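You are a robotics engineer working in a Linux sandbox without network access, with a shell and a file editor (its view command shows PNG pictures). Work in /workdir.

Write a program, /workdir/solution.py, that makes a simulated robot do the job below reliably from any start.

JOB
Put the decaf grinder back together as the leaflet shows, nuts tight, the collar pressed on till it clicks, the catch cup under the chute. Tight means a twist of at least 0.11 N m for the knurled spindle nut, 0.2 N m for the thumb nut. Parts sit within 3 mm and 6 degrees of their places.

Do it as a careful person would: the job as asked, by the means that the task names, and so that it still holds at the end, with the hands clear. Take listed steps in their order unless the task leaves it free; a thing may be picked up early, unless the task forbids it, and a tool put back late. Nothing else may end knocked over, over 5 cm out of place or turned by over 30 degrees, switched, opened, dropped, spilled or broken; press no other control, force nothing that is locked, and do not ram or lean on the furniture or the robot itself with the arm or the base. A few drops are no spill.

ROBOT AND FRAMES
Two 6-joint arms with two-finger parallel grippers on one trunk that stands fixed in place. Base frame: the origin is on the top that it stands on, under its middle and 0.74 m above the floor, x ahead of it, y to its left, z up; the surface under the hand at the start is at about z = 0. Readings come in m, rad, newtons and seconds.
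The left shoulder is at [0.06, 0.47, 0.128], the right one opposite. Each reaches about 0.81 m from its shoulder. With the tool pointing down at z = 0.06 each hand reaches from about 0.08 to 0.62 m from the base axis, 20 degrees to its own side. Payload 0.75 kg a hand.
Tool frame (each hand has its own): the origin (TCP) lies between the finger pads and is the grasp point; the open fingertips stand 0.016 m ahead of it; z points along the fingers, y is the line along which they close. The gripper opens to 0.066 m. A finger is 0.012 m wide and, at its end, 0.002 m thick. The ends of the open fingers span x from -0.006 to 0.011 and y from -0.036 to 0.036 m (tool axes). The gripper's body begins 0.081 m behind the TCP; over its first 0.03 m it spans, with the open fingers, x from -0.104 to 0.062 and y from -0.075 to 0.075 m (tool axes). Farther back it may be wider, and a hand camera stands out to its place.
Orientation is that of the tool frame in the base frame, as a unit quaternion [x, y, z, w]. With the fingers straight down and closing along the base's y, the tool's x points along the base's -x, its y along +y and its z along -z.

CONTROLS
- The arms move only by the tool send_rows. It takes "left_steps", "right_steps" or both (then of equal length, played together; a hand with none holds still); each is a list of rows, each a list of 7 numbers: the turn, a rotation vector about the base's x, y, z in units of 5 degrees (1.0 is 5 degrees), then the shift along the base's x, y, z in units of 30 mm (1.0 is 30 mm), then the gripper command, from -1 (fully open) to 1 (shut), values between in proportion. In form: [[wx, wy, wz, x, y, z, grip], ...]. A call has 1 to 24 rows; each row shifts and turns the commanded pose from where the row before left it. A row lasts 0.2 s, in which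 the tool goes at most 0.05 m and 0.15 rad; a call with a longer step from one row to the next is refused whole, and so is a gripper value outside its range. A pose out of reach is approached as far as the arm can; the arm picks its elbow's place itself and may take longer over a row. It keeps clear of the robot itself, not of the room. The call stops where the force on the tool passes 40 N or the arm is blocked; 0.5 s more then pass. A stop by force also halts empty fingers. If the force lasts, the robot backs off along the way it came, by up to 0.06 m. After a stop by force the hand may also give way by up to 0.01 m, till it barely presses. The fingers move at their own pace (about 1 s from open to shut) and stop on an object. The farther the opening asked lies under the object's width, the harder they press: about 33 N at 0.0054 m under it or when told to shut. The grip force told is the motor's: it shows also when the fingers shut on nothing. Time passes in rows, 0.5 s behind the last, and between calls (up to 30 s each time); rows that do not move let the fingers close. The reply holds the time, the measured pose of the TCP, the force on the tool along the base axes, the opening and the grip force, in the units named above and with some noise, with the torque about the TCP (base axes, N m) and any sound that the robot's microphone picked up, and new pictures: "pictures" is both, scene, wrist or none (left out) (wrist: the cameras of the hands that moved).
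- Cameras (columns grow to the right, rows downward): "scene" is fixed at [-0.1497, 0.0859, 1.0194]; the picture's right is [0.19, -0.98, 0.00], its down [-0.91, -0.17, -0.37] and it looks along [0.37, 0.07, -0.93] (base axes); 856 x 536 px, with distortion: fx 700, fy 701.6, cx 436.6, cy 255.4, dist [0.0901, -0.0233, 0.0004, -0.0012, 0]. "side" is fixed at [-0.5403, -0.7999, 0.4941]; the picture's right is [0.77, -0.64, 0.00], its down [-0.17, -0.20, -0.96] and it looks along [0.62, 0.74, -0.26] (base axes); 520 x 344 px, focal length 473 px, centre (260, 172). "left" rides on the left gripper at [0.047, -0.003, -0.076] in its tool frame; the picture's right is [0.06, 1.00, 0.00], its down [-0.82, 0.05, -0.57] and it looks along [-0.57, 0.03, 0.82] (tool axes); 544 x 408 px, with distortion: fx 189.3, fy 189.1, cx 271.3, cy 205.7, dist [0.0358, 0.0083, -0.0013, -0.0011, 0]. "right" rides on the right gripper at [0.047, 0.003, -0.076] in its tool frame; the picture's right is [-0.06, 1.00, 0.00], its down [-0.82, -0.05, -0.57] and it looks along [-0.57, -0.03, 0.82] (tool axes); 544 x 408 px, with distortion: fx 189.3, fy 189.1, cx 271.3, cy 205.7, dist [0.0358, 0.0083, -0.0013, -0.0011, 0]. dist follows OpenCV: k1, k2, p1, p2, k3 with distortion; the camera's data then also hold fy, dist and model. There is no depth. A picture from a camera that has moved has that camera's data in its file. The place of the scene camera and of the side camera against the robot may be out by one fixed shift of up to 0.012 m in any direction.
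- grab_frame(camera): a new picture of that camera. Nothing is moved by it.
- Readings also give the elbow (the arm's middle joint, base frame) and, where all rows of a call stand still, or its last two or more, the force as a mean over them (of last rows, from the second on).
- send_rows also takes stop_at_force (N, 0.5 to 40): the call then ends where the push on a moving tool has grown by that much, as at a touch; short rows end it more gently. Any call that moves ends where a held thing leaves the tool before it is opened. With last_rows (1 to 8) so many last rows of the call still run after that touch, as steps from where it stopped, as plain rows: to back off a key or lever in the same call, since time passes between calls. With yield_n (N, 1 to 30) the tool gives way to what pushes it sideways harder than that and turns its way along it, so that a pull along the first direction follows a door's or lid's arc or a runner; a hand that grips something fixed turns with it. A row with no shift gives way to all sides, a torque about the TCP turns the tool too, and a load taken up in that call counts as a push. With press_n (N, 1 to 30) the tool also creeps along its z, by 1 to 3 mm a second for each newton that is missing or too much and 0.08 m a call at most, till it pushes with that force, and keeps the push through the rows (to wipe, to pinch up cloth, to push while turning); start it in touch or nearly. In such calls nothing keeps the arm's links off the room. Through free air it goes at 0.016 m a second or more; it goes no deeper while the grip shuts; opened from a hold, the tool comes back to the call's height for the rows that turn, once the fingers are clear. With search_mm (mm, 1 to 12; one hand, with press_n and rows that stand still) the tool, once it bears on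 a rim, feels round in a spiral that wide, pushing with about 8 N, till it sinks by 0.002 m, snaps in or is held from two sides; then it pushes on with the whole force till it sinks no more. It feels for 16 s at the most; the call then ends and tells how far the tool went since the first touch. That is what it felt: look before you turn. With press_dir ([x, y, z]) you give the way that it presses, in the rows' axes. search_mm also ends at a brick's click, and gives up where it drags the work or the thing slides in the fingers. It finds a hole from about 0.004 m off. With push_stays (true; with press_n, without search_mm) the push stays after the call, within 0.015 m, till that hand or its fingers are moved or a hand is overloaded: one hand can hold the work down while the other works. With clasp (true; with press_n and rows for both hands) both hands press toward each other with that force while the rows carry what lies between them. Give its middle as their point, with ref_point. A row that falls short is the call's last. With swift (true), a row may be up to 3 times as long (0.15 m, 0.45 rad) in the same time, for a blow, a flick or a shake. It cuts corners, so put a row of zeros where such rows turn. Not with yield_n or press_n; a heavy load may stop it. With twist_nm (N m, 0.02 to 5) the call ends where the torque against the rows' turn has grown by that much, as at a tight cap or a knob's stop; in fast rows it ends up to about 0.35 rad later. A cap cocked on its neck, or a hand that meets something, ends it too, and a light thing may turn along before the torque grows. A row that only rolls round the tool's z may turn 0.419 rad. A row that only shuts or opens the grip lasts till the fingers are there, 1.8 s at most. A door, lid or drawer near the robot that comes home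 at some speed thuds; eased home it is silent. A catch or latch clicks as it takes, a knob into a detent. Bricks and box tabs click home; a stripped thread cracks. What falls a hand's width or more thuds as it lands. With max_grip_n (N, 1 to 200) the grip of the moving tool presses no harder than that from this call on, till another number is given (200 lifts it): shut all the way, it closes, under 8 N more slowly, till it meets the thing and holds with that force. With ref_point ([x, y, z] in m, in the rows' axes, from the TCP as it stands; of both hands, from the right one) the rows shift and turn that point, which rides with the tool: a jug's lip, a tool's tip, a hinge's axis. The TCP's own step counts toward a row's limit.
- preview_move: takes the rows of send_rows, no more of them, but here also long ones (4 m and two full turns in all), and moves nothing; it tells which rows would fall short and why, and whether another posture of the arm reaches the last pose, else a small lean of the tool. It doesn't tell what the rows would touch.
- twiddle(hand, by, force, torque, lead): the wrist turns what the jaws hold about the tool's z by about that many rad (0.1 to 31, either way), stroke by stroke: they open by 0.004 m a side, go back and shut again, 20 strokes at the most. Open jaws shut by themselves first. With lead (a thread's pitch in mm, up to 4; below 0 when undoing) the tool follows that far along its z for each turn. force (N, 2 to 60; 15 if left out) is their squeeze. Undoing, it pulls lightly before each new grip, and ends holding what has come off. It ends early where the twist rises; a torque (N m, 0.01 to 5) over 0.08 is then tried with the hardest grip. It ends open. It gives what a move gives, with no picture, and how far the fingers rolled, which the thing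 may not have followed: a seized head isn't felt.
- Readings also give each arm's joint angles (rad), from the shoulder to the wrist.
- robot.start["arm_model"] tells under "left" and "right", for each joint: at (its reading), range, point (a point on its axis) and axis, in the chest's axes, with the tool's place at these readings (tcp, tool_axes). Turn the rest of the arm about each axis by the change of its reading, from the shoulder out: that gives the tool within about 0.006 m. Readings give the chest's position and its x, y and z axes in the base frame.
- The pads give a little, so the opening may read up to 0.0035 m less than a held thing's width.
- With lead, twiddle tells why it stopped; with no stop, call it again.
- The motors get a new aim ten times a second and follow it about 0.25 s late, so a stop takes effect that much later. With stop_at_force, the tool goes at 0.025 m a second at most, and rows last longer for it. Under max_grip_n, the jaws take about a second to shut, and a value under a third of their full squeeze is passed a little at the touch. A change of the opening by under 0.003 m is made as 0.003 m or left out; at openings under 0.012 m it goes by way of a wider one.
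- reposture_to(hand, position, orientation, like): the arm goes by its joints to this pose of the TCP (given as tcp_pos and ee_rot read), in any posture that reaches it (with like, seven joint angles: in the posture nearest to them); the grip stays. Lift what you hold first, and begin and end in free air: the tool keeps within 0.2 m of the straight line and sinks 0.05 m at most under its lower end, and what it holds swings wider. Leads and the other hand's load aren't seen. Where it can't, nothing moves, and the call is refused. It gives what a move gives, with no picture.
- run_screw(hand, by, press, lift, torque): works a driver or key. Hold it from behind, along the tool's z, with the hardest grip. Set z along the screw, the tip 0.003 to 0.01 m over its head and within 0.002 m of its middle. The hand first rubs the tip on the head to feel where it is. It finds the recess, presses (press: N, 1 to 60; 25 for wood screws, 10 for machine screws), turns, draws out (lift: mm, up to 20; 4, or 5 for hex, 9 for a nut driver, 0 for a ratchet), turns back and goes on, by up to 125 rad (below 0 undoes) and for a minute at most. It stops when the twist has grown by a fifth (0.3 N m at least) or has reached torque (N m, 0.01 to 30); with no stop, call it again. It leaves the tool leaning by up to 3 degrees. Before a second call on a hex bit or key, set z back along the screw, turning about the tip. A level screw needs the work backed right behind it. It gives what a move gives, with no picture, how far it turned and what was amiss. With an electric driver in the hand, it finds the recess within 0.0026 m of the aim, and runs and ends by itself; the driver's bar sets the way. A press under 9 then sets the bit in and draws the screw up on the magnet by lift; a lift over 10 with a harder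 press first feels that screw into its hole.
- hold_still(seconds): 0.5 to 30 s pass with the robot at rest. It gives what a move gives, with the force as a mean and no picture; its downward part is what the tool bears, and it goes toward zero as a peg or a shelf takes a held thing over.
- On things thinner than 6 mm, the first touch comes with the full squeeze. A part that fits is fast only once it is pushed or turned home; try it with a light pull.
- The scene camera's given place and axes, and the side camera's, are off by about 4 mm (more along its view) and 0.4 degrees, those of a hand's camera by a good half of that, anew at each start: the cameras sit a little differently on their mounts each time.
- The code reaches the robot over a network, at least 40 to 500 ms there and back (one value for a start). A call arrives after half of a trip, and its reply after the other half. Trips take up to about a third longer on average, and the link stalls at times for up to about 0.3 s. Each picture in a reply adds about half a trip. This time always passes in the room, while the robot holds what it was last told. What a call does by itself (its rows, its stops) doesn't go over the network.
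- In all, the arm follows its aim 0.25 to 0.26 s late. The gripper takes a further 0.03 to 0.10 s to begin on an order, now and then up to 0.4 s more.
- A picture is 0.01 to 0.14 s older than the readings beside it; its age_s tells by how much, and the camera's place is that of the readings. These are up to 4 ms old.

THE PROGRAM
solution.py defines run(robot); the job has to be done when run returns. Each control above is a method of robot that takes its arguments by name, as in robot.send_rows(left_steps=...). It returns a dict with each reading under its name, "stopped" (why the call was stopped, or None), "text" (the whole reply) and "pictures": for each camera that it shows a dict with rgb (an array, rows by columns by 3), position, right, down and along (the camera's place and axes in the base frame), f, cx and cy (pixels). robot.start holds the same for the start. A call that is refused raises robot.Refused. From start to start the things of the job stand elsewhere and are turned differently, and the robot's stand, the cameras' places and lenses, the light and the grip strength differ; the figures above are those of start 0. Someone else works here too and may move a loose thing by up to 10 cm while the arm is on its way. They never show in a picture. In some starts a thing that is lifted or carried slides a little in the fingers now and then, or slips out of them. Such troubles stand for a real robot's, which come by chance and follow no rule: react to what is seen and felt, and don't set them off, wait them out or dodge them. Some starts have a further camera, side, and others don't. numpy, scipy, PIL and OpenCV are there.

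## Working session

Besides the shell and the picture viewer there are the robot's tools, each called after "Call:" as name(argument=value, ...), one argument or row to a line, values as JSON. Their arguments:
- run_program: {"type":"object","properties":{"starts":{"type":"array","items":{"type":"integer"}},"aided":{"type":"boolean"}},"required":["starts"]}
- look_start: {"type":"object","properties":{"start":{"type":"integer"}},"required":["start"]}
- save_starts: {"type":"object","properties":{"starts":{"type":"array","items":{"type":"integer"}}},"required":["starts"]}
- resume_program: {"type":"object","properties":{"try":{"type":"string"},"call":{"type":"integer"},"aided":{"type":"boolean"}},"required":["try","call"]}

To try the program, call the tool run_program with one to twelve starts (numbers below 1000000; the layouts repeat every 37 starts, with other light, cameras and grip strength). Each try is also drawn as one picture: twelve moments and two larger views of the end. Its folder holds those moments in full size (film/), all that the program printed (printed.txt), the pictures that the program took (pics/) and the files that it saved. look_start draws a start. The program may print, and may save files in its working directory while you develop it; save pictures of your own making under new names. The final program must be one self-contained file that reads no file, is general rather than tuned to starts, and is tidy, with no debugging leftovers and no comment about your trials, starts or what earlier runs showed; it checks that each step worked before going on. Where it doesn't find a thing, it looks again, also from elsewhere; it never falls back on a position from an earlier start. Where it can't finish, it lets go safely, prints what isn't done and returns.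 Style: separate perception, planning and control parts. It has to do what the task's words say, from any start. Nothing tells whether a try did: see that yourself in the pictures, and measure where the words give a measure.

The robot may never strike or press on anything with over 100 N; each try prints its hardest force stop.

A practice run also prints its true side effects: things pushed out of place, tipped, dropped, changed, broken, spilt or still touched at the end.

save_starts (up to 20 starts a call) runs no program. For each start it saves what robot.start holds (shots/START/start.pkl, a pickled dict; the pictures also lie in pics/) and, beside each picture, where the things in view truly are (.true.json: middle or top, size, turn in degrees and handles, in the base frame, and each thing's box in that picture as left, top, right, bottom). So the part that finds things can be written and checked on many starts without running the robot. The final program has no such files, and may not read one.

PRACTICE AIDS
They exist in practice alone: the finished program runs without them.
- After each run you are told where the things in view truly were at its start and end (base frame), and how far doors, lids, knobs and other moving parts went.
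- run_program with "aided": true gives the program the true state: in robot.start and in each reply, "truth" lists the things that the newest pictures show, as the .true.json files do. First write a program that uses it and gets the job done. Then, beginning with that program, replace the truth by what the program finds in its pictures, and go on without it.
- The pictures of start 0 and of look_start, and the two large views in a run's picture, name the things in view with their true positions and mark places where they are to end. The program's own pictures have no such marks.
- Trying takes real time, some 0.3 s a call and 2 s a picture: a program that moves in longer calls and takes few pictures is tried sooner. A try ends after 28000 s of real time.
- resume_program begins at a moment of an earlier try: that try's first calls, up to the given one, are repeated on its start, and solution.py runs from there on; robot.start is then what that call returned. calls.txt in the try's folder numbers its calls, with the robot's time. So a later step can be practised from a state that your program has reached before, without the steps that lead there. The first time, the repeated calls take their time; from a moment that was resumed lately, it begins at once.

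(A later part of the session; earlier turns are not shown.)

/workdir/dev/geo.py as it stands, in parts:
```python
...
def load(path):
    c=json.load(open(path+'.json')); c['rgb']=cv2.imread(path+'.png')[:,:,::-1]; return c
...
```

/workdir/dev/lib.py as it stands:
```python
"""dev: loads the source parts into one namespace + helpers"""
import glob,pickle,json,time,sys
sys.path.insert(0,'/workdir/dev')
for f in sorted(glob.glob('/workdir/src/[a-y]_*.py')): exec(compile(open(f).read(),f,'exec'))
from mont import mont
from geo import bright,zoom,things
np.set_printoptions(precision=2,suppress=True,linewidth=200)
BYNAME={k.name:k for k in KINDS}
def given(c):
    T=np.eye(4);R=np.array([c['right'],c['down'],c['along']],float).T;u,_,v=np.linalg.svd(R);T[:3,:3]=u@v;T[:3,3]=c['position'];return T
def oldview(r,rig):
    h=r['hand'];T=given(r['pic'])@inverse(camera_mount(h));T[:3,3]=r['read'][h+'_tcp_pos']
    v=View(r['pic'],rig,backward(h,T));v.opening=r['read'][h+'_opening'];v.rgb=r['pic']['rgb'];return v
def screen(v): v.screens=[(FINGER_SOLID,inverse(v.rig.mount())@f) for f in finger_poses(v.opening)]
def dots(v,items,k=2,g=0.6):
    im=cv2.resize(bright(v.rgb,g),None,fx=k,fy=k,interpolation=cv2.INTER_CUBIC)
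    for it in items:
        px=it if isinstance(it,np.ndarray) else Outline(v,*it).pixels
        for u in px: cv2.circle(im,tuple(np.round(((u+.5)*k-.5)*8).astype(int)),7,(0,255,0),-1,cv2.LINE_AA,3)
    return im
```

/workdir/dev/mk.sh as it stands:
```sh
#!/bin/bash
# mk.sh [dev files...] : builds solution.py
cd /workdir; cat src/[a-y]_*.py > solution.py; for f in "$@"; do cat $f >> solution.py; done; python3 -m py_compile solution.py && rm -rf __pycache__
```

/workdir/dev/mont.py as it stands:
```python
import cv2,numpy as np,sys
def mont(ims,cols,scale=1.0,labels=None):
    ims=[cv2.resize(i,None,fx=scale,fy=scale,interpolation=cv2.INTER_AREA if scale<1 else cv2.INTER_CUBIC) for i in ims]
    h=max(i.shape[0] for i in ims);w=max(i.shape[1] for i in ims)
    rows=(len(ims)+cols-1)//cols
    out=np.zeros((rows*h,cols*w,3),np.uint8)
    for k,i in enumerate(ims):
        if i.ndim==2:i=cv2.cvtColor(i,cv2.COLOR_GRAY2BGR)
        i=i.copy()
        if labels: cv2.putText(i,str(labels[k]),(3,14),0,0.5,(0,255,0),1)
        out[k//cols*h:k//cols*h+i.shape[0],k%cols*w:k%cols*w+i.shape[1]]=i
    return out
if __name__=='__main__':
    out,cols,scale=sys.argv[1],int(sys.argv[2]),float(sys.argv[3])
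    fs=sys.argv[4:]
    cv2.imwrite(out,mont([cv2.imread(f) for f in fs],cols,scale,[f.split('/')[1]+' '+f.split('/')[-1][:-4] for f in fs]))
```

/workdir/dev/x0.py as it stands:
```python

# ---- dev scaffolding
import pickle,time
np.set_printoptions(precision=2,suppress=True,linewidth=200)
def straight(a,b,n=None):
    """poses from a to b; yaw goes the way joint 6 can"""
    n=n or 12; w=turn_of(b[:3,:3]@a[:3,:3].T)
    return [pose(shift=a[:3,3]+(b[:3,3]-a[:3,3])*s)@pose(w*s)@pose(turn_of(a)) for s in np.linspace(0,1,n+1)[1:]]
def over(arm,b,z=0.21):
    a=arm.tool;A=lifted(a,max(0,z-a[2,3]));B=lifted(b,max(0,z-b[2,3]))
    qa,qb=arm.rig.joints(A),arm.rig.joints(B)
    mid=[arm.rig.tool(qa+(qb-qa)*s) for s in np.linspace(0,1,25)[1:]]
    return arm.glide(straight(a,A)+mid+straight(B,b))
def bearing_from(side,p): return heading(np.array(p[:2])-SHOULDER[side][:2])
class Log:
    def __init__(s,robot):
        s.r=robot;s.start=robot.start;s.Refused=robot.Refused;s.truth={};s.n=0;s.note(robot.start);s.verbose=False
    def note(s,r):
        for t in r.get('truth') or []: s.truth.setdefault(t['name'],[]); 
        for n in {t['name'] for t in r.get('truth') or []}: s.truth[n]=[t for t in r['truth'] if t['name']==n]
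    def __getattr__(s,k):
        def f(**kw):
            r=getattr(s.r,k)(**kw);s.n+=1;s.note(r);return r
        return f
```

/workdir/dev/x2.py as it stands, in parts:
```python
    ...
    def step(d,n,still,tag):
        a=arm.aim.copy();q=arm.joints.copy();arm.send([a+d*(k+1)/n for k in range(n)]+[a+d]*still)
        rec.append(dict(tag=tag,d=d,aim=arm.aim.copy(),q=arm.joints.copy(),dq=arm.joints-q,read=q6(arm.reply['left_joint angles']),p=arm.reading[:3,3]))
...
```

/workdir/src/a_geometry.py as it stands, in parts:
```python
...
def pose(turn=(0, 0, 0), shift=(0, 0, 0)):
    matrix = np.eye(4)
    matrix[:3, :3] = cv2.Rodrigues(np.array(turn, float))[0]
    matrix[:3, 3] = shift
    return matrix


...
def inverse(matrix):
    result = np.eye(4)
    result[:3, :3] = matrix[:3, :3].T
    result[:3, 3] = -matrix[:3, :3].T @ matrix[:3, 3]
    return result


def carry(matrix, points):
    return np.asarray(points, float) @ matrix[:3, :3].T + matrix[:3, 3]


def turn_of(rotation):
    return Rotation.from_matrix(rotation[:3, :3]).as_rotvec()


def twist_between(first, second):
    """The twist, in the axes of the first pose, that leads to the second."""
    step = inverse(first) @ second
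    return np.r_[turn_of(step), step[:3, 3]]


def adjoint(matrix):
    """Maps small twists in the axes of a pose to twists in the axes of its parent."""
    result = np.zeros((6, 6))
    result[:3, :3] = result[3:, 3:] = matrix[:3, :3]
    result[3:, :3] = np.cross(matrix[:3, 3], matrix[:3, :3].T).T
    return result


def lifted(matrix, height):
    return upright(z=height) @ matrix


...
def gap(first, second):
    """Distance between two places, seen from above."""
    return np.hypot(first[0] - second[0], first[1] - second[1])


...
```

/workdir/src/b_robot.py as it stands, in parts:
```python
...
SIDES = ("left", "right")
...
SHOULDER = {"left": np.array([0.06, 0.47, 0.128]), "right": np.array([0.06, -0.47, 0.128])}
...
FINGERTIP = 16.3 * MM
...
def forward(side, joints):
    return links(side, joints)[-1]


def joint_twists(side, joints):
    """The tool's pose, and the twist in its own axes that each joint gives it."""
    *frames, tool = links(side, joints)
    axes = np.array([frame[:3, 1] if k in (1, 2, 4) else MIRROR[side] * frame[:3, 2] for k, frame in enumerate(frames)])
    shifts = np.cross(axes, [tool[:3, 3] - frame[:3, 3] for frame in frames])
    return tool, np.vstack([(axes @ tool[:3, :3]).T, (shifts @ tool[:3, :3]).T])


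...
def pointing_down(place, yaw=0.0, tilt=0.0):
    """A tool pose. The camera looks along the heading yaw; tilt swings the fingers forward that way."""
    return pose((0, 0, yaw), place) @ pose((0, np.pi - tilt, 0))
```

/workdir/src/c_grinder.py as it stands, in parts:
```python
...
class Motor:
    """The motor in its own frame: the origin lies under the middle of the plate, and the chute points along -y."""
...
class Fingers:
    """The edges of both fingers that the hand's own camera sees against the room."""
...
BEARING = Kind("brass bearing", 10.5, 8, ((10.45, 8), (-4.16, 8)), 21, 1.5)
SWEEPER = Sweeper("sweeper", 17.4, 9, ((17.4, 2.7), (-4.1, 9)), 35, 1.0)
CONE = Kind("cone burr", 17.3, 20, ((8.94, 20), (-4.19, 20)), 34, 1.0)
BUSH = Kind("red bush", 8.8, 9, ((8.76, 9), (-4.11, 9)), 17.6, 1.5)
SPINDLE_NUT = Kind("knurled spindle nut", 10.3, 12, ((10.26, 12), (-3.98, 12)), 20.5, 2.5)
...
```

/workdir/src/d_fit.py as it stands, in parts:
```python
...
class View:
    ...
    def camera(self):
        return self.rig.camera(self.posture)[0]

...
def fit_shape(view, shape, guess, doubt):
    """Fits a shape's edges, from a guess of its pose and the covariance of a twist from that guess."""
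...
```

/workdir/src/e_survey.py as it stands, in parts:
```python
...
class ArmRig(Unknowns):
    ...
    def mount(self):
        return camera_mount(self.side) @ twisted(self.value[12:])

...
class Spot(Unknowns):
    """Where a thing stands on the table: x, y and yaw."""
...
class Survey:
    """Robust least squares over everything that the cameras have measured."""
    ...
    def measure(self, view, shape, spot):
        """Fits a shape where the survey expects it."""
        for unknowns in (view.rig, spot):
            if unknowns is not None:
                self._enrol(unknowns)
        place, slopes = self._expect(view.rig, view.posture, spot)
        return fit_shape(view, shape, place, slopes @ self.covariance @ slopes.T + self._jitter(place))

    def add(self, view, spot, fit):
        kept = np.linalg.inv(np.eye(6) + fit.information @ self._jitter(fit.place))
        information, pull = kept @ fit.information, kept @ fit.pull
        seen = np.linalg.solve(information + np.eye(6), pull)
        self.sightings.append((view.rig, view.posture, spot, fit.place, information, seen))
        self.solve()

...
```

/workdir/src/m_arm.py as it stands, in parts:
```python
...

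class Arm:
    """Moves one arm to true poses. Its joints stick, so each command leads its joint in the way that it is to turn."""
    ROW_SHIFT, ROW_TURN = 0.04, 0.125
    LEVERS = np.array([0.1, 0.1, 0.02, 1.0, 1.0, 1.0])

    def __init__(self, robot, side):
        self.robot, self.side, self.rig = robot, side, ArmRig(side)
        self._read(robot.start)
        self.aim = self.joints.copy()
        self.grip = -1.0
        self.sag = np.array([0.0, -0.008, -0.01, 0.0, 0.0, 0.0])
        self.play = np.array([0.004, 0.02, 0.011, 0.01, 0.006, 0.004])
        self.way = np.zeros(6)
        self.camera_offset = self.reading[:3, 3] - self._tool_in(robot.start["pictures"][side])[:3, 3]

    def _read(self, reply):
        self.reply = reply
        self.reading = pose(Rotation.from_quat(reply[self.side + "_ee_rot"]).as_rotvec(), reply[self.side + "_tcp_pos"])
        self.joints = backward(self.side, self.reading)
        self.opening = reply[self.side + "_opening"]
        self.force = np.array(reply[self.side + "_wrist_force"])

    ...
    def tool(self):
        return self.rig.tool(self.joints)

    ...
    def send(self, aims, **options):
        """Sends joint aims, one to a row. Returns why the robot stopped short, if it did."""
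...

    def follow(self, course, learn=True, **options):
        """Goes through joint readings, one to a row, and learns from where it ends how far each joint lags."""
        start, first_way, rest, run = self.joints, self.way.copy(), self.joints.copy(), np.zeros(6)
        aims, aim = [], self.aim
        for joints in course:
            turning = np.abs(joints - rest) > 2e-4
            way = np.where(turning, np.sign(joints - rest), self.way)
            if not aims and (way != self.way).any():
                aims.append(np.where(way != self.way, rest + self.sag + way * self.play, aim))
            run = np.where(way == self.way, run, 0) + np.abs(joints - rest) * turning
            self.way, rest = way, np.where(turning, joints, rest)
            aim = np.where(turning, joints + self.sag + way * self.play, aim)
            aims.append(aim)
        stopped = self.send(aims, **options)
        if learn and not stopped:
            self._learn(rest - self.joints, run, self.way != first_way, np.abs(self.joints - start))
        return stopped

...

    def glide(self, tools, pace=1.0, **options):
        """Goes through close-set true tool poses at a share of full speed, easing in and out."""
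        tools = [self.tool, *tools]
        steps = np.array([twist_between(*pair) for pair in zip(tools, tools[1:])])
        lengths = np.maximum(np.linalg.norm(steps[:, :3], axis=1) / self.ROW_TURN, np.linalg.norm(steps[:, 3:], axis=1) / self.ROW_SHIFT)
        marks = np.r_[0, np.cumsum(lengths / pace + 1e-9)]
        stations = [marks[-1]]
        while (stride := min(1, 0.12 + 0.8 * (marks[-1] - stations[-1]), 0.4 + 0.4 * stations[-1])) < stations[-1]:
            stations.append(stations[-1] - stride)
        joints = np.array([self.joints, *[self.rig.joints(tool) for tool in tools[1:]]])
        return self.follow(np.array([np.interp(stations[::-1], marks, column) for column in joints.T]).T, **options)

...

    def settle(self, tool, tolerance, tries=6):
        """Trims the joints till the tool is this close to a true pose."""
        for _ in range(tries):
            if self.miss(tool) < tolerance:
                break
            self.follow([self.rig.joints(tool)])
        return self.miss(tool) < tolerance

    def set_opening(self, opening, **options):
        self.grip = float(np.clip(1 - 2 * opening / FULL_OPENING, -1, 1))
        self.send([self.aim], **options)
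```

```bash
cd /workdir/dev; cat > t17.py <<'E'
from lib import *
D=pickle.load(open('../runs/009_start32/rec.pkl','rb'))
np.set_printoptions(precision=1)
for grp in (D[1:33],D[34:66]):
    E=np.array([r['aim']-r['q'] for r in grp])*1000
    C=[]
    for r in grp:
        A,B=forward('left',r['aim']),forward('left',r['q']);C.append(np.r_[turn_of(A[:3,:3]@B[:3,:3].T),A[:3,3]-B[:3,3]])
    C=np.array(C)*1000
    if grp[0] is D[1]:
      for r,e,c in zip(grp,E,C): print(r['tag'],e,c,(r['q']-r['read'])*1000)
    np.set_printoptions(precision=2)
    print(np.corrcoef(np.diff(E,axis=0).T));print(np.corrcoef(np.diff(C,axis=0).T));print(E.std(0),np.diff(E,axis=0).std(0),C.std(0),np.diff(C,axis=0).std(0))
E
python3 t17.py
```

```text
1 n1 s0 [  6.8  13.4  -3.5 -10.5  -4.5   4.1] [11.6 -3.5 -3.5  1.2 -2.1 -4.6] [ 0.  -0.6  2.5  0.3 -1.6  0.7]
1 n1 s0 [  7.6  15.7  -9.3 -11.1  -0.8   5.7] [12.4 -3.7 -3.   1.5 -2.7 -3.9] [ 0.2  0.   1.2 -0.1 -1.3  0.1]
1 n1 s0 [ 5.9 15.7 -7.3 -7.6  2.3  7. ] [13.5  2.3 -0.   0.7 -2.  -4.4] [-0.1  1.   0.2 -0.6 -1.4  0.8]
1 n1 s0 [ 5.3 12.5 -7.9 -7.2 -0.6  7. ] [ 8.6 -2.2  0.8  1.2 -2.3 -3. ] [ 0.5 -1.8  1.8 -1.  -1.5  1.8]
1 n1 s0 [ 6.3 12.3 -3.6 -6.9 -2.6 10.2] [10.2 -0.5  3.2  0.4 -2.1 -4.1] [-1.5 -0.6  0.5  1.7 -1.5 -0.4]
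1 n1 s0 [ 8.4 14.2 -3.2 -8.6 -1.6  6.7] [13.4  0.5 -2.7 -0.1 -2.3 -5. ] [-0.5 -0.4  0.2  0.4  0.5  1.1]
1 n1 s0 [ 8.5 15.7 -9.3 -7.7  6.9 10.5] [15.8  4.   0.3 -0.5 -2.3 -3.8] [-0.7 -0.9  0.2 -0.5 -2.9 -1.7]
1 n1 s0 [ 8.  11.3 -9.3 -8.2  2.9 10.9] [10.4 -2.4  1.3  0.2 -2.5 -2.1] [-1.2 -0.5  0.3  1.1  0.  -1. ]
1 n1 s3 [  7.1  12.5 -10.4  -3.7   0.7  10.1] [ 5.8 -0.6  2.3  0.3 -3.4 -2.2] [ 0.7 -0.8  0.4 -2.5 -0.8  1.7]
1 n1 s3 [  6.3  15.  -13.4  -5.5   4.5  10.5] [ 9.4  0.3  2.8  0.8 -3.  -2.4] [-0.5 -0.3  1.4 -0.7 -2.5 -0.6]
1 n1 s3 [  7.9  14.9 -12.8  -6.3   4.4  11. ] [10.3  0.1  1.6  0.4 -3.2 -2.5] [-1.  -0.2  1.7  0.1 -1.4  1.8]
1 n1 s3 [  9.   14.9 -12.4  -9.1   5.6   7. ] [12.9 -0.9 -4.2  0.2 -2.9 -2.7] [-0.2 -1.2  1.4 -0.1 -2.7  1.8]
1 n1 s3 [  8.2  16.5 -12.8 -10.9   7.5   9.9] [16.8  0.  -1.1  0.5 -2.2 -3.3] [-0.4 -1.8  2.7  1.7 -3.6 -0.1]
1 n1 s3 [ 4.7 11.6 -7.7 -6.7  1.2  6.4] [ 9.1 -1.3  0.3  0.8 -1.8 -2.7] [-0.9  1.1  0.6  0.5  0.7  1.4]
1 n1 s3 [ 7.4 14.8 -8.7 -8.2  2.  10.2] [12.9 -0.4  0.9  0.3 -2.4 -3.8] [-0.6 -1.1  1.7  1.1 -1.   0.7]
1 n1 s3 [ 6.1 15.6 -7.9 -8.2  2.6 14.2] [15.1  1.2  6.   0.5 -1.8 -4.3] [ 0.7  0.1 -0.2  1.  -0.7 -0.4]
1 n4 s0 [ 6.8 14.6 -6.8 -8.7  1.   5. ] [13.  -0.2 -3.7  0.3 -1.9 -4.3] [-1.  -1.9  1.7  0.5 -1.1  0.9]
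1 n4 s0 [  6.3  15.5 -11.8  -6.9   6.5  10.2] [13.4  2.   1.6  0.4 -2.2 -3.1] [-0.5 -0.8  0.8  0.7 -0.5 -1.4]
1 n4 s0 [  5.5  14.9 -14.7  -5.3   7.1  10.4] [10.4  1.1  2.8  0.8 -2.7 -2. ] [-0.7 -1.2 -0.3  0.1 -0.1 -0.6]
1 n4 s0 [  5.6  14.6 -11.1  -9.2   3.7   8. ] [12.6 -1.8 -0.2  1.1 -1.9 -3.1] [ 0.2  0.2 -1.  -2.   0.2 -0.2]
1 n4 s0 [  7.7  16.6 -12.7  -7.4   4.8   8.3] [12.6  0.6 -1.7  0.3 -2.8 -3.4] [ 0.1  0.1  0.6 -0.8 -0.9  0.5]
1 n4 s0 [  7.8  16.  -13.8  -8.7   7.2   8.8] [13.9  0.  -2.   0.3 -2.6 -2.8] [ 1.  -0.2  0.7  0.5 -1.2  2. ]
1 n4 s0 [  4.5  13.6 -11.1  -9.1   5.2   8.4] [13.  -1.4  1.   1.2 -1.4 -2.7] [ 0.4  0.2  1.  -0.1 -2.3 -0.6]
1 n4 s0 [  3.6  16.  -11.6  -9.2   5.9  10.6] [15.4  0.2  3.8  1.5 -1.2 -3.5] [-0.8  0.8 -0.5  1.   0.  -0.8]
1 n8 s2 [  2.4  16.9 -16.1  -9.1   9.5   7.2] [14.7  0.4  1.2  2.1 -1.3 -2.6] [-0.6 -1.2 -0.   0.9  0.4 -0.4]
1 n8 s2 [  3.7  15.8 -14.3  -6.5   7.6   9. ] [12.5  1.4  2.5  1.3 -1.8 -2.6] [ 0.2 -0.1  1.2  1.3 -0.7  0.8]
1 n8 s2 [  3.3  16.7 -16.6  -6.4   9.3   3.8] [11.6  1.7 -2.6  1.5 -2.  -2.3] [ 1.5  0.  -0.5 -0.8 -0.4  2. ]
1 n8 s2 [  4.7  16.6 -16.6  -7.3   9.7   9.1] [13.5  1.2  1.   1.2 -2.1 -2.3] [-0.9  0.1  0.5  1.1 -1.8 -1.3]
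1 n8 s2 [  5.1  17.1 -17.5  -6.    7.3   8.6] [10.6  0.2  0.6  1.3 -2.9 -2.3] [ 0.7  0.6 -0.6 -1.2  0.6  2.2]
1 n8 s2 [  3.3  16.3 -18.4  -6.9  12.3   4.3] [12.5  1.8 -2.8  1.5 -1.9 -1.6] [-0.5  1.5  0.3 -0.3 -0.4  2.5]
1 n8 s2 [  5.4  18.3 -14.2  -2.2   8.3   5.9] [11.7  6.5 -1.4 -0.1 -2.6 -3.5] [ 0.5  0.4 -0.9  0.   0.7 -0.1]
1 n8 s2 [  8.3  21.  -11.2   0.6   5.6   7. ] [12.7 10.5 -2.1 -1.7 -3.4 -5.4] [ 0.5  0.7 -0.9  0.2 -1.7 -0.2]
[[ 1.    0.53  0.01 -0.11 -0.03  0.18]
 [ 0.53  1.   -0.37 -0.06  0.48  0.3 ]
 [ 0.01 -0.37  1.    0.17 -0.78 -0.15]
 [-0.11 -0.06  0.17  1.   -0.26  0.14]
 [-0.03  0.48 -0.78 -0.26  1.    0.2 ]
 [ 0.18  0.3  -0.15  0.14  0.2   1.  ]]
[[ 1.    0.44  0.01 -0.25  0.3  -0.46]
 [ 0.44  1.    0.24 -0.65 -0.1  -0.51]
 [ 0.01  0.24  1.    0.03  0.06  0.06]
 [-0.25 -0.65  0.03  1.    0.43  0.66]
 [ 0.3  -0.1   0.06  0.43  1.    0.07]
 [-0.46 -0.51  0.06  0.66  0.07  1.  ]]
[1.74 1.95 3.92 2.35 3.89 2.35] [1.56 1.95 2.82 2.1  3.18 3.24] [2.24 2.66 2.43 0.72 0.57 0.93] [2.9  2.46 3.36 0.61 0.57 0.89]
[[ 1.   -0.02  0.1  -0.41 -0.26  0.37]
 [-0.02  1.   -0.53  0.29  0.45  0.2 ]
 [ 0.1  -0.53  1.    0.06 -0.85 -0.09]
 [-0.41  0.29  0.06  1.    0.04  0.02]
 [-0.26  0.45 -0.85  0.04  1.    0.12]
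 [ 0.37  0.2  -0.09  0.02  0.12  1.  ]]
[[ 1.   -0.16 -0.18  0.3   0.27 -0.15]
 [-0.16  1.    0.53 -0.33 -0.28 -0.52]
 [-0.18  0.53  1.   -0.01  0.11 -0.12]
 [ 0.3  -0.33 -0.01  1.    0.57  0.28]
 [ 0.27 -0.28  0.11  0.57  1.    0.35]
 [-0.15 -0.52 -0.12  0.28  0.35  1.  ]]
[1.53 3.68 2.78 2.96 2.82 2.26] [1.9  2.54 2.87 3.37 3.09 2.2 ] [3.89 2.58 2.24 0.63 0.78 1.26] [2.56 3.66 2.45 0.58 0.68 0.91]
```

```bash
cd /workdir; cat > dev/x3.py <<'E'
def run(robot):
    robot=Log(robot);arm=Arm(robot,'left');other=Arm(robot,'right');rec=[]
    over(other,pointing_down([.25,-.5,.25]),.25)
    T=pointing_down([.40,.47,.22],0);over(arm,T,.22)
    def row(r,n=1): arm._read(robot.send_rows(left_steps=[[float(v) for v in r]+[-1]]*n,pictures='none'));return arm.reading.copy()
    np.set_printoptions(precision=1)
    row([0,0,0,0,.1,0],3);A=row([0]*6,5)
    print('y 0.15mm',np.array([row([0,0,0,0,.005,0])[1,3]-A[1,3] for k in range(30)])*1000)
    A=row([0]*6);print('zero',np.array([row([0]*6)[1,3]-A[1,3] for k in range(4)])*1000)
    print('y 0.6mm',np.diff([row([0,0,0,0,.02,0])[1,3] for k in range(16)])*1000)
    row([0,0,.3,0,0,0],3);A=row([0]*6,5)
    print('roll 0.87mrad',np.array([np.r_[twist_between(A,row([0,0,.01,0,0,0]))[[2,4]]] for k in range(24)]).T*1000)
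    row([0,0,0,0,0,-.2],3);A=row([0]*6,5)
    print('z .3mm',np.array([row([0,0,0,0,0,-.01])[:3,3]-A[:3,3] for k in range(24)]).T*1000)
E
dev/mk.sh dev/x0.py dev/x3.py
```

```text
(no output)
```

Call:
run_program(
  starts=[32],
  aided=true,
)

```text
start 32: the program ran to its end; ended at 93 s after 107 calls; force stops 0; side effects: none; picture: runs/010_start32/film.png
truly, at the start (base frame, m): grinder motor middle [0.382, 0.188, 0.078], turned 178.0 degrees; brass bearing middle [0.347, 0.027, 0.004], turned 177.0 degrees; sweeper middle [0.146, 0.242, 0.005], turned 99.0 degrees; cone burr middle [0.274, 0.35, 0.01], turned -52.0 degrees; red bush middle [0.307, 0.056, 0.005], turned 176.0 degrees; burr housing middle [0.365, 0.408, 0.017], turned 92.0 degrees; ring burr middle [0.216, 0.209, 0.014], turned -22.0 degrees; bean hopper middle [0.463, -0.25, 0.038], turned -160.0 degrees; knobbed lid middle [0.351, -0.101, 0.014], turned 22.0 degrees; catch cup middle [0.604, -0.132, 0.029], turned -39.0 degrees; knurled spindle nut middle [0.254, 0.5, 0.006], turned -156.0 degrees; thumb nut middle [0.254, -0.069, 0.007], turned -123.0 degrees; thumb nut middle [0.434, -0.019, 0.007], turned -34.0 degrees; grind collar middle [0.18, -0.213, 0.015], turned 65.0 degrees; grinder leaflet middle [0.616, 0.377, 0.133], turned -88.0 degrees; tap handle middle [0.275, -0.43, 0.07], turned 90.0 degrees
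truly, at the end (base frame, m): grinder motor middle [0.382, 0.188, 0.078], turned 178.0 degrees; brass bearing middle [0.347, 0.027, 0.004], turned 177.0 degrees; sweeper middle [0.146, 0.242, 0.005], turned 99.0 degrees; cone burr middle [0.274, 0.35, 0.01], turned -52.0 degrees; red bush middle [0.307, 0.056, 0.005], turned 176.0 degrees; burr housing middle [0.365, 0.408, 0.017], turned 92.0 degrees; ring burr middle [0.216, 0.209, 0.014], turned -22.0 degrees; bean hopper middle [0.463, -0.25, 0.038], turned -160.0 degrees; knobbed lid middle [0.351, -0.101, 0.014], turned 22.0 degrees; catch cup middle [0.604, -0.132, 0.029], turned -39.0 degrees; knurled spindle nut middle [0.254, 0.5, 0.006], turned -156.0 degrees; thumb nut middle [0.254, -0.069, 0.007], turned -123.0 degrees; thumb nut middle [0.434, -0.019, 0.007], turned -34.0 degrees; grind collar middle [0.18, -0.213, 0.015], turned 65.0 degrees; tap handle middle [0.275, -0.43, 0.07], turned 90.0 degrees; tap handle middle [0.335, -0.43, 0.07], turned 90.0 degrees
y 0.15mm [0.  0.  0.1 0.1 0.1 0.1 0.7 0.7 1.4 1.5 1.5 1.5 1.5 1.5 1.5 1.5 1.5 1.6 1.3 2.1 2.1 2.1 2.1 2.1 2.9 2.9 2.9 2.9 3.  3. ]
zero [0. 0. 0. 0.]
y 0.6mm [0.6 0.7 0.8 0.3 1.4 0.5 0.  0.4 0.8 0.5 0.  0.9 0.8 1.1 0.6]
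roll 0.87mrad [[  0.    0.    0.    0.    0.    0.   -2.   -6.   -6.   -6.   -6.   -6.   -8.   -8.   -8.   -8.   -8.  -12.  -12.  -12.  -16.  -16.  -16.  -16. ]
 [  0.1   0.1   0.6   0.7   0.7   0.7   0.7   0.7   0.7   1.    1.    1.1   1.1   1.1   1.    1.    1.    0.7   0.8   0.8   0.8   0.7   0.6   0.6]]
z .3mm [[ 0.  -0.1  0.  -0.8 -0.1 -0.3 -0.4 -0.4  0.2 -0.2 -0.5 -0.6 -0.6 -0.7 -0.8 -0.4 -0.4  0.3  0.2  0.8  0.6  0.5  0.5  0.2]
 [ 0.4  0.3  0.3  0.   0.1 -0.2 -0.3 -0.3 -0.3 -0.3 -0.1 -0.2 -0.2 -0.2 -0.2 -0.3 -0.3 -0.2  0.2  0.3  0.3  0.3  0.3  0.3]
 [-0.3 -0.5 -0.6 -1.6 -2.  -3.2 -3.4 -3.6 -3.7 -3.8 -4.5 -4.7 -4.8 -4.9 -5.  -5.2 -5.3 -5.5 -5.7 -6.  -6.2 -6.4 -6.5 -7.5]]
```

```bash
cd /workdir; python3 - <<'E'
f='src/m_arm.py';s=open(f).read()
a=s.index('class Arm:')
s=s[:a]+'''class Lag:
    """Kalman filters, one to a joint, for how far an aim must lead the joint: a sag, plus play in the way it turns."""
    SAG = np.array([0.0, -0.002, -0.008, 0.0, 0.0, 0.0])
    PLAY = np.array([0.002, 0.014, 0.006, 0.0025, 0.003, 0.0025])
    SCATTER = 0.002

    def __init__(self):
        self.state = np.c_[self.SAG, self.PLAY]
        self.doubt = np.array([np.diag([0.01, 0.3 * play]) ** 2 for play in self.PLAY])

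    def lead(self, way):
        return self.state[:, 0] + way * self.state[:, 1]

    def forget_sag(self):
        self.state[:, 0] = self.SAG
        self.doubt[:, 0, 0] += 0.01 ** 2

    def learn(self, lead, way, known, travel):
        self.doubt[:, 0, 0] += (0.0007 + min(0.02 * travel, 0.006)) ** 2
        self.doubt[:, 1, 1] += (self.PLAY * min(0.01 + 0.2 * travel, 0.1)) ** 2
        for joint in np.flatnonzero(known):
            row = np.array([1.0, way[joint]])
            gain = self.doubt[joint] @ row / (row @ self.doubt[joint] @ row + self.SCATTER ** 2)
            self.state[joint] += gain * (lead[joint] - row @ self.state[joint])
            self.doubt[joint] -= np.outer(gain, row @ self.doubt[joint])
        self.state[:, 1] = np.clip(self.state[:, 1], 0.3 * self.PLAY, 2.5 * self.PLAY)


'''+s[a:]
s=s.replace('''        self.sag = np.array([0.0, -0.008, -0.01, 0.0, 0.0, 0.0])
        self.play = np.array([0.004, 0.02, 0.011, 0.01, 0.006, 0.004])
''','''        self.lag = Lag()
''')
s=s.replace('''                self.aim = self.joints.copy()
                return self.reply["stopped"]''','''                self._lose_aim()
                return self.reply["stopped"]''')
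a=s.index('    def follow(');b=s.index('    def glide(')
s=s[:a]+'''    def _lose_aim(self):
        self.aim, self.way = self.joints.copy(), np.zeros(6)
        self.lag.forget_sag()

    def follow(self, course, learn=True, **options):
        """Goes through joint readings, one to a row. With learn, the arm must end in free air."""
        start, rest, run = self.joints, self.joints, np.zeros(6)
        aims, aim = [], self.aim
        for joints in course:
            turning = np.abs(joints - rest) > np.where((joints - rest) * self.way < 0, 8e-4, 0)
            way = np.where(turning, np.sign(joints - rest), self.way)
            if not aims and (way != self.way).any():
                aims.append(np.where(way != self.way, rest + self.lag.lead(way), aim))
            run = np.where(way == self.way, run, 0) + np.abs(joints - rest) * turning
            self.way, rest = way, np.where(turning, joints, rest)
            aim = np.where(turning, joints + self.lag.lead(way), aim)
            aims.append(aim)
        stopped = self.send(aims, **options)
        if learn and not stopped:
            self.lag.learn(self.aim - self.joints, self.way, run > 8e-4, np.abs(self.joints - start).max())
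        return stopped

'''+s[b:]
a=s.index('    def settle(');b=s.index('    def set_opening(')
s=s[:a]+'''    def step(self, tool, rows=2, **options):
        """A short move to a true pose. The sticky joints turn back only where the others cannot make up for them."""
        twists = joint_twists(self.side, self.joints + self.rig.value[:6])[1] * self.LEVERS[:, None]
        miss = twist_between(self.tool, tool) * self.LEVERS
        change = self.rig.joints(tool) - self.joints
        free = (change * self.way >= 0) | (np.abs(change) > self.WORTH_TURNING_BACK)
        if not free.all():
            change = np.where(free, change, 0)
            change[free] += np.linalg.lstsq(twists[:, free], miss - twists @ change, rcond=None)[0]
        return self.follow([self.joints + change * share for share in np.linspace(0, 1, rows + 1)[1:]], **options)

    def settle(self, tool, tolerance, tries=6):
        """Trims the joints till the tool is this close to a true pose."""
        for _ in range(tries):
            if self.miss(tool) < tolerance:
                break
            self.step(tool)
        return self.miss(tool) < tolerance

'''+s[b:]
s=s.replace('''    LEVERS = np.array([0.1, 0.1, 0.02, 1.0, 1.0, 1.0])''','''    LEVERS = np.array([0.04, 0.04, 0.02, 1.0, 1.0, 0.5])
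    WORTH_TURNING_BACK = np.array([0.0, 0.003, 0.003, 0.0, 0.0, 0.0])''')
open(f,'w').write(s)
E
cat > dev/x4.py <<'E'
class Dev:
    def __init__(s,robot):
        s.r=robot=Log(robot);s.arms={h:Arm(robot,h) for h in SIDES};s.S=Survey();s.M=Motor();s.rec=[];s.n=0
        s.T0={k:list(v) for k,v in robot.truth.items()};m=robot.truth['grinder motor'][0]
        s.spot=Spot(*m['centre'][:2],np.radians(m['yaw']),.0005,.005)
        g=robot.r.grab_frame
        def grab(**k):
            r=g(**k);s.pic=r['pictures'][k['camera']];robot.note(r);return r
        robot.grab_frame=grab
    def view(s,arm,tag=''):
        v=arm.view();s.rec.append(dict(tag=tag,hand=arm.side,pic=s.pic,q=v.posture,opening=arm.opening,truth=dict(s.r.truth),rig=arm.rig.value.copy(),call=s.r.n));return v
    def look(s,arm,shape,spot,tag='',v=None):
        v=v or s.view(arm,tag);f=s.S.measure(v,shape,spot)
        if f.quality>.5:s.S.add(v,spot,f)
        return f
    def park(s,h): over(s.arms[h],pointing_down([.27,SHOULDER[h][1]*1.1,.25]),.25)
    def calibrate(s,h):
        arm=s.arms[h];v=s.view(arm,'fingers');v.screens=[];s.look(arm,Fingers(arm.opening),None,v=v)
        c=carry(s.spot.pose(),[0,.015,0]);az=bearing_from(h,c);u=np.array([np.cos(az),np.sin(az),0]);w=np.cross([0,0,1],u);Q=[]
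        far=max(0,gap(c,SHOULDER[h])-.47)
        for a,b,z,yaw,tilt in ([(.02,0,.27,0,0),(.0,.05,.21,-1.2,0),(.02,-.05,.21,1.2,0),(-.08,0,.21,0,.35),(.02,0,.2,-2,-.1),(-.06,.06,.24,-.6,-.2)] if h=='left' else [(0,0,.24,0,0),(-.05,.08,.21,-.8,0),(-.05,-.08,.21,.8,.2),(-.1,0,.2,0,-.1)]):
            over(arm,pointing_down(c+(a-far)*u+b*w+[0,0,z],az+yaw,tilt),.2);Q.append(s.look(arm,s.M,s.spot,'motor').quality)
        print('calib',h,np.array(Q),(arm.rig.value*1000).round(0))
    def tru(s,name,near=None):
        L=s.r.truth[name];t=min(L,key=lambda t:gap(t['centre'],near)) if near is not None else L[0]
        loc=carry(inverse(s.spot.pose()),t['centre'])*1000
        return f"{name}: {t['centre']} local {loc.round(1)} z {t['foot_top_z']} tilt {t['tilt']} yaw {t['yaw']}"
    def pick(s,h,kind,i=0,yaw=None,x=.002,tilt=0,at=None,opening=None):
        arm=s.arms[h];t=at or s.T0[kind.name][i];spot=Spot(*t['centre'][:2],np.radians(t['yaw']),.002,.03)
        if yaw is None: yaw=bearing_from(h,t['centre'])
        arm.grip=1-2*min(.066,opening or kind.width+.016)/.066
        def G(up): return pointing_down([*spot.value[:2],kind.tip+up],yaw,tilt)@pose(shift=[-x,0,-FINGERTIP])
        h0=kind.height-kind.tip
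        over(arm,G(h0+.04));q=[s.look(arm,kind,spot,kind.name).quality]
        arm.glide(straight(arm.tool,G(h0+.008)));arm.settle(G(h0+.008),.001);q.append(s.look(arm,kind,spot,kind.name).quality)
        arm.glide(straight(arm.tool,G(.003)),.3);arm.settle(G(.003),.0008,2);arm.step(G(0));arm.settle(G(0),.0007,3)
        e=twist_between(G(0),arm.tool)*1000;s.view(arm,'open '+kind.name)
        arm.set_opening(0);held=inverse(arm.tool)@spot.pose()
        print('pick',kind.name,np.array(q),'spot-truth',(spot.value[:2]-t['centre'][:2])*1000,'err',e,'opening',arm.opening,arm.reply[h+'_grip_force'],'call',s.r.n)
        arm.glide(straight(arm.tool,lifted(arm.tool,.04)),.5)
        return s.inhand(arm,kind,held)
    def inhand(s,arm,kind,held,v=None):
        v=v or s.view(arm,'held '+kind.name);m=arm.rig.mount()
        A=adjoint(inverse(held)@pose(shift=held[:3,3]+held[:3,2]*kind.tip));D=A@np.diag(np.square([.01,.03,.03,.002,.0006,.001]))@A.T
        f=fit_shape(v,kind,inverse(m)@held,D);new=m@f.place
        print('  in hand q',round(f.quality,2),'at',new[:3,3]*1000,'axis',new[:3,2]*1000,'change',(new[:3,3]-held[:3,3])*1000,'opening',arm.opening)
        return new if f.quality>.4 else held
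    def carried(s,arm,kind,held,target,yaw):
        """tool pose that puts the held part's origin at target, upright"""
        T=pointing_down([0,0,0],yaw);a=T[:3,:3]@held[:3,2];w=np.cross(a,[0,0,1]);T=pose(w/max(1e-9,np.linalg.norm(w))*np.arccos(min(1,a[2])))@T
        return pose(shift=np.array(target)-(T@held)[:3,3])@T
    def lower(s,arm,T,depth,stride=.002,limit=.004,show=True):
        out=[];z0=arm.tool[2,3]-T[2,3]
        for d in np.arange(stride,depth+1e-6,stride):
            goal=lifted(T,-d);arm.follow([(arm.joints+arm.rig.joints(goal))/2,arm.rig.joints(goal)],learn=False) if 0 else arm.step(goal,learn=False)
            e=arm.tool[:3,3]-goal[:3,3];out.append(np.r_[d*1000,e*1000,arm.force[2]])
            if e[2]>limit:break
        if show: print(np.array(out).T.round(1))
        return out[-1][0]/1000-out[-1][3]/1000
    def save(s): pickle.dump(dict(rec=s.rec,spot=s.spot.value,T0=s.T0,rigs={h:a.rig.value for h,a in s.arms.items()}),open('rec.pkl','wb'));print('calls',s.r.n)
E
cat > dev/x5.py <<'E'
def run(robot):
    d=Dev(robot);L=d.arms['left']
    try:
        d.park('right');d.calibrate('left')
        for kind,seat,yaw in((BEARING,.100,None),(SWEEPER,.108,np.radians(85-180)),(CONE,.117,None),(BUSH,.137,-np.pi/2),(SPINDLE_NUT,.146,None)):
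            held=d.pick('left',kind,yaw=yaw,x=0 if kind is SPINDLE_NUT else .002)
            tip=lambda:carry(d.spot.pose(),[0,.031,.155]);az=bearing_from('left',tip())
            over(L,d.carried(L,kind,held,tip()+[0,0,.008],az),.22);L.settle(d.carried(L,kind,held,tip()+[0,0,.004],az),.001)
            v=d.view(L,'over '+kind.name);held=d.inhand(L,kind,held,v)
            v.screens.append((kind.solid,inverse(L.rig.mount())@held));d.M.bare_posts=d.M.bare_posts[-2:]
            f=d.look(L,d.M,d.spot,v=v);p=carry(v.camera@f.place,[0,.031,.155]);print('  motor',round(f.quality,2),(p-tip())*1000,d.tru(kind.name),'believed',carry(inverse(d.spot.pose())@L.tool@held,[0,0,kind.height/2])*1000)
            T=d.carried(L,kind,held,p+[0,0,.002],az);L.settle(T,.0005);got=d.lower(L,T,.010)
            if got>.007:
                T=lifted(T,-.010);rest=p[2]-.008-seat
                if rest>.008: L.glide(straight(L.tool,lifted(T,.004-rest)),.3,learn=False);T=lifted(T,.004-rest);rest=.004
                d.lower(L,T,rest+.006,limit=.003)
            d.view(L,'seated '+kind.name);print('  ',d.tru(kind.name),'believed foot',(L.tool@held)[2,3]*1000,'call',d.r.n)
            if kind is SPINDLE_NUT:
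                for k in range(2):
                    r=d.r.twiddle(hand='left',by=20,force=20,torque=.15,lead=1.25);print(r['text']);L._read(r);L._lose_aim();L.grip=1-2*L.opening/.066
                    d.view(L,'twiddled');print('  ',d.tru(kind.name));break
            L.set_opening(kind.width+.012);L.glide(straight(L.tool,lifted(L.tool,.2-L.tool[2,3])),.5);d.view(L,'left '+kind.name);print('  ',d.tru(kind.name))
    finally: d.save()
E
dev/mk.sh dev/x0.py dev/x4.py dev/x5.py
```

```text
(no output)
```

Call:
run_program(
  starts=[0],
  aided=true,
)

```text
start 0: the program ran to its end; ended at 254 s after 201 calls; force stops 0; side effects: none; picture: runs/011_start0/film.png
truly, at the start (base frame, m): grinder motor middle [0.324, 0.17, 0.078], turned -90.0 degrees; brass bearing middle [0.136, 0.265, 0.004], turned 5.0 degrees; sweeper middle [0.182, 0.249, 0.005], turned 85.0 degrees; cone burr middle [0.268, 0.407, 0.01], turned 144.0 degrees; red bush middle [0.441, 0.303, 0.005], turned -165.0 degrees; burr housing middle [0.357, 0.524, 0.017], turned -1.0 degrees; ring burr middle [0.306, -0.034, 0.014], turned -81.0 degrees; bean hopper middle [0.339, -0.202, 0.038], turned -71.0 degrees; knobbed lid middle [0.155, 0.011, 0.014], turned 133.0 degrees; catch cup middle [0.16, 0.108, 0.029], turned 67.0 degrees; knurled spindle nut middle [0.148, 0.356, 0.006], turned -105.0 degrees; thumb nut middle [0.385, 0.299, 0.007], turned 158.0 degrees; thumb nut middle [0.16, -0.089, 0.007], turned 51.0 degrees; grind collar middle [0.437, -0.084, 0.015], turned -80.0 degrees; grinder leaflet middle [0.575, 0.284, 0.133], turned -90.0 degrees
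truly, at the end (base frame, m): grinder motor middle [0.324, 0.171, 0.078], turned -90.0 degrees; sweeper middle [0.355, 0.17, 0.112], turned 134.0 degrees; cone burr middle [0.354, 0.171, 0.127], turned 114.0 degrees; red bush middle [0.355, 0.171, 0.141], turned -127.0 degrees; burr housing middle [0.357, 0.524, 0.017], turned -1.0 degrees; ring burr middle [0.306, -0.034, 0.014], turned -81.0 degrees; bean hopper middle [0.339, -0.202, 0.038], turned -71.0 degrees; knobbed lid middle [0.155, 0.011, 0.014], turned 133.0 degrees; catch cup middle [0.16, 0.108, 0.029], turned 67.0 degrees; knurled spindle nut middle [0.148, 0.356, 0.006], turned -105.0 degrees; thumb nut middle [0.385, 0.299, 0.007], turned 158.0 degrees; thumb nut middle [0.16, -0.089, 0.007], turned 51.0 degrees; grind collar middle [0.437, -0.084, 0.015], turned -80.0 degrees; tap handle middle [0.285, -0.43, 0.07], turned 90.0 degrees; tap handle middle [0.225, -0.43, 0.07], turned 90.0 degrees; tap handle middle [0.345, -0.43, 0.07], turned 90.0 degrees
   4.   6.   8.  10. ]
 [ 0.1  0.9  0.   0.3 -0. ]
 [-0.6 -0.2 -0.9 -1.1 -0.8]
 [ 0.2 -0.2  2.1  1.7  1.8]
 [ 4.1  4.4  2.1  2.4  2.4]]
[[ 2.   4.   6.   8.  10. ]
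 [ 0.7  0.5  0.3  0.3  0.3]
 [-0.4 -0.2 -0.5 -0.8 -0.8]
 [-0.4  1.3  2.2  2.2  4.1]
 [ 4.   1.   1.9  3.6 10.1]]
   red bush: [0.355, 0.17, 0.142] local [  0.   30.9 142. ] z [0.137, 0.146] tilt 2 yaw -120.0 believed foot 135.2894401855545 call 119
   red bush: [0.356, 0.17, 0.141] local [  0.   31.9 141. ] z [0.137, 0.146] tilt 0 yaw -120.0
pick knurled spindle nut [0.87 0.81] spot-truth [0.17 0.95] err [  0.33   8.74   2.86   2.55   0.61 -17.31] opening 0.0 23.3 call 135
  in hand q 0.0 at [-2.56 -0.93 36.11] axis [   6.98    0.55 -999.98] change [-0. -0.  0.] opening 0.0
  in hand q 0.0 at [-2.56 -0.93 36.11] axis [   6.98    0.55 -999.98] change [-0. -0.  0.] opening 0.0
  motor 0.87 [0.02 0.52 0.18] knurled spindle nut: [0.148, 0.356, 0.006] local [-186.3 -175.8    6. ] z [0.0, 0.012] tilt 0 yaw -105.0 believed [  0.02  31.   166.17]
[[ 2.   4.   6.   8.  10. ]
 [-0.5 -0.7 -0.3 -1.5 -1.7]
 [ 1.9  0.   0.3  2.1  1.4]
 [-4.7  0.9  3.2 -4.7 -3.7]
 [ 4.3 -4.5  3.   3.1  0.7]]
[[ 2.   4.   6. ]
 [-1.2 -0.9 -0.4]
 [ 0.6  0.6  0.5]
 [-2.4 -1.4 -0.9]
 [ 0.2  3.9  1.5]]
   knurled spindle nut: [0.148, 0.356, 0.006] local [-186.3 -175.8    6. ] z [0.0, 0.012] tilt 0 yaw -105.0 believed foot 140.35027052950315 call 155
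t: 250.9
left_tcp_pos: [0.3531, 0.1768, 0.178]
left_ee_rot: [0.367, 0.93, -0.011, -0.022]
left_wrist_force: [-3.0, 3.3, 1.4]
left_mean force: [-2.27, 1.94, 0.94]
left_wrist_torque: [0.11, 0.19, -0.02]
left_opening: 0.0
left_grip_force: 24.0
left_joint angles: [0.768, 0.216, 0.0, 1.456, 0.037, 1.503, 0.012]
left_elbow: [0.1479, 0.3848, 0.4079]
right_tcp_pos: [0.2675, -0.5196, 0.2637]
right_ee_rot: [0.001, 1.0, 0.009, 0.011]
right_wrist_force: [0.0, -0.1, 0.4]
right_mean force: [0.15, 0.09, -0.03]
right_wrist_torque: [-0.02, -0.01, 0.01]
right_opening: 0.066
right_grip_force: 0.0
right_joint angles: [-0.255, -0.483, 0.0, 1.915, 0.023, 1.696, -0.251]
right_elbow: [-0.0239, -0.448, 0.4211]
chest position: [-0.0001, 0.0001, 0.1279]
chest axes: [[1.0, 0.0, 0.0], [0.0, 1.0, 0.0], [0.0, 0.0, 1.0]]
fingers rolled: 0.0
strokes: 0
stopped: the jaws are shut, and hold nothing
   knurled spindle nut: [0.148, 0.356, 0.006] local [-186.3 -175.8    6. ] z [0.0, 0.012] tilt 0 yaw -105.0
   knurled spindle nut: [0.148, 0.356, 0.006] local [-186.3 -175.8    6. ] z [0.0, 0.012] tilt 0 yaw -105.0
calls 158
```

```bash
cd /workdir; head -75 runs/011_start0/printed.txt
```

```text
calib left [0.95 0.96 0.77 0.92 0.95 0.96] [ 11.  -2.   4. -35. -26. -30.   3.  -2.  -0.  -4.  -2.  -1.  -2.   4.   4.   2.   2.  -1.]
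pick brass bearing [1.   0.92] spot-truth [0.06 0.85] err [-2.89 -1.34  2.88  0.23  0.06  0.16] opening 0.0201 33.2 call 12
  in hand q 0.81 at [ 1.45  0.05 16.95] axis [  19.8    -0.52 -999.8 ] change [-0.11  0.24 -0.09] opening 0.0201
  in hand q 0.76 at [ 2.25  0.04 15.66] axis [  49.47   -3.37 -998.77] change [ 0.8  -0.01 -1.28] opening 0.0201
  motor 0.86 [-0.02 -0.07 -0.18] brass bearing: [0.355, 0.17, 0.163] local [ -0.  31. 163.] z [0.159, 0.167] tilt 1 yaw 27.0 believed [ -0.31  30.05 164.42]
[[ 2.   4.   6.   8.  10. ]
 [ 0.1 -0.1 -0.5 -0.7 -0.7]
 [-0.5  0.3  0.5  0.5  0.8]
 [ 0.8  1.6 -0.5 -0.5 -0.6]
 [-2.7 15.4  5.   3.7  4.2]]
[[ 2.   4.   6. ]
 [-1.1 -1.  -0.7]
 [ 0.7  0.6  0.6]
 [ 0.6  2.3  3.4]
 [ 8.9 10.9 13.3]]
   brass bearing: [0.355, 0.17, 0.104] local [ -0.  31. 104.] z [0.1, 0.108] tilt 0 yaw 27.0 believed foot 101.03254736933535 call 27
   brass bearing: [0.355, 0.17, 0.104] local [ -0.  31. 104.] z [0.1, 0.108] tilt 0 yaw 27.0
pick sweeper [0.97 0.88] spot-truth [-0.58  0.49] err [ 3.06  3.64 -6.04  0.42  0.41  0.47] opening 0.033 32.7 call 42
  in hand q 0.85 at [ 2.2  -0.06 15.83] axis [ -11.95   -0.99 -999.93] change [ 0.35  0.71 -1.3 ] opening 0.033
  in hand q 0.79 at [ 3.01 -0.05 17.45] axis [ -21.08   -1.66 -999.78] change [0.82 0.01 1.62] opening 0.0328
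  motor 0.87 [-0.16  0.05 -0.24] sweeper: [0.356, 0.169, 0.158] local [  1.   31.9 158. ] z [0.153, 0.163] tilt 1 yaw 134.0 believed [ -0.33  30.17 160.24]
[[ 2.   4.   6.   8.  10. ]
 [-0.5 -0.5 -0.1 -0.2 -0.6]
 [ 0.4  0.2  0.9  0.9  1. ]
 [ 1.3  1.   0.4 -0.6 -0.6]
 [ 3.2  5.   5.3  6.3  4.1]]
[[ 2.   4.   6. ]
 [-0.9 -0.9 -0.7]
 [ 0.5  0.5  0.6]
 [ 0.7  2.6  4.3]
 [ 7.9  9.1 14.3]]
   sweeper: [0.355, 0.17, 0.113] local [ -0.   30.9 113. ] z [0.108, 0.117] tilt 1 yaw 134.0 believed foot 110.23687895323503 call 60
   sweeper: [0.355, 0.17, 0.113] local [ -0.   30.9 113. ] z [0.108, 0.117] tilt 0 yaw 134.0
pick cone burr [0.97 0.71] spot-truth [-0.51 -0.19] err [ 0.19  4.69 -6.47 -0.06  0.02 -0.07] opening 0.034 32.6 call 69
  in hand q 0.84 at [ 3.18  0.07 16.29] axis [  -4.9    -3.89 -999.98] change [ 0.8   0.03 -1.09] opening 0.034
  in hand q 0.67 at [ 2.85  0.09 16.  ] axis [  16.96   -7.47 -999.83] change [-0.34  0.02 -0.3 ] opening 0.034
  motor 0.9 [-0.12 -0.02 -0.08] cone burr: [0.355, 0.169, 0.167] local [  1.   30.9 167. ] z [0.157, 0.178] tilt 1 yaw 115.0 believed [  0.19  30.07 168.91]
[[ 2.   4.   6.   8.  10. ]
 [-0.4 -0.4 -0.1 -0.1 -0.1]
 [-0.5 -0.3 -0.1  0.1  0.4]
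 [ 1.2  2.3 -0.6 -0.3 -0.7]
 [ 0.4  1.9  1.9  5.   3.6]]
[[ 2.   4.   6. ]
 [-0.2 -0.3 -0.3]
 [ 0.   0.5  0.4]
 [ 0.3  1.9  3.7]
 [-1.3  2.4 16.1]]
   cone burr: [0.356, 0.17, 0.127] local [ -0.   31.9 127. ] z [0.117, 0.137] tilt 1 yaw 115.0 believed foot 118.50866764449367 call 90
   cone burr: [0.356, 0.17, 0.127] local [ -0.   31.9 127. ] z [0.117, 0.137] tilt 0 yaw 115.0
pick red bush [0.92 0.85] spot-truth [-0.35 -0.37] err [ 6.76  1.21 -1.65  0.06  0.58  0.36] opening 0.0163 33.0 call 101
  in hand q 0.51 at [ 4.64 -0.1  19.77] axis [ -35.57   -4.76 -999.36] change [2.89 0.67 2.33] opening 0.0163
  in hand q 0.65 at [ 1.34  0.   18.99] axis [ -29.21   -3.94 -999.57] change [-3.3   0.1  -0.78] opening 0.0163
  motor 0.92 [ 0.13  0.15 -0.01] red bush: [0.358, 0.168, 0.168] local [  2.   33.9 168. ] z [0.163, 0.173] tilt 2 yaw -120.0 believed [  2.12  34.36 165.79]
[[ 2.   4.   6.   8.  10. ]
 [ 0.1  0.9  0.   0.3 -0. ]
 [-0.6 -0.2 -0.9 -1.1 -0.8]
 [ 0.2 -0.2  2.1  1.7  1.8]
 [ 4.1  4.4  2.1  2.4  2.4]]
[[ 2.   4.   6.   8.  10. ]
 [ 0.7  0.5  0.3  0.3  0.3]
 [-0.4 -0.2 -0.5 -0.8 -0.8]
 [-0.4  1.3  2.2  2.2  4.1]
 [ 4.   1.   1.9  3.6 10.1]]
   red bush: [0.355, 0.17, 0.142] local [  0.   30.9 142. ] z [0.137, 0.146] tilt 2 yaw -120.0 believed foot 135.2894401855545 call 119
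   red bush: [0.356, 0.17, 0.141] local [  0.   31.9 141. ] z [0.137, 0.146] tilt 0 yaw -120.0
pick knurled spindle nut [0.87 0.81] spot-truth [0.17 0.95] err [  0.33   8.74   2.86   2.55   0.61 -17.31] opening 0.0 23.3 call 135
  in hand q 0.0 at [-2.56 -0.93 36.11] axis [   6.98    0.55 -999.98] change [-0. -0.  0.] opening 0.0
  in hand q 0.0 at [-2.56 -0.93 36.11] axis [   6.98    0.55 -999.98] change [-0. -0.  0.] opening 0.0
  motor 0.87 [0.02 0.52 0.18] knurled spindle nut: [0.148, 0.356, 0.006] local [-186.3 -175.8    6. ] z [0.0, 0.012] tilt 0 yaw -105.0 believed [  0.02  31.   166.17]
[[ 2.   4.   6.   8.  10. ]
 [-0.5 -0.7 -0.3 -1.5 -1.7]
 [ 1.9  0.   0.3  2.1  1.4]
 [-4.7  0.9  3.2 -4.7 -3.7]
 [ 4.3 -4.5  3.   3.1  0.7]]
[[ 2.   4.   6. ]
```

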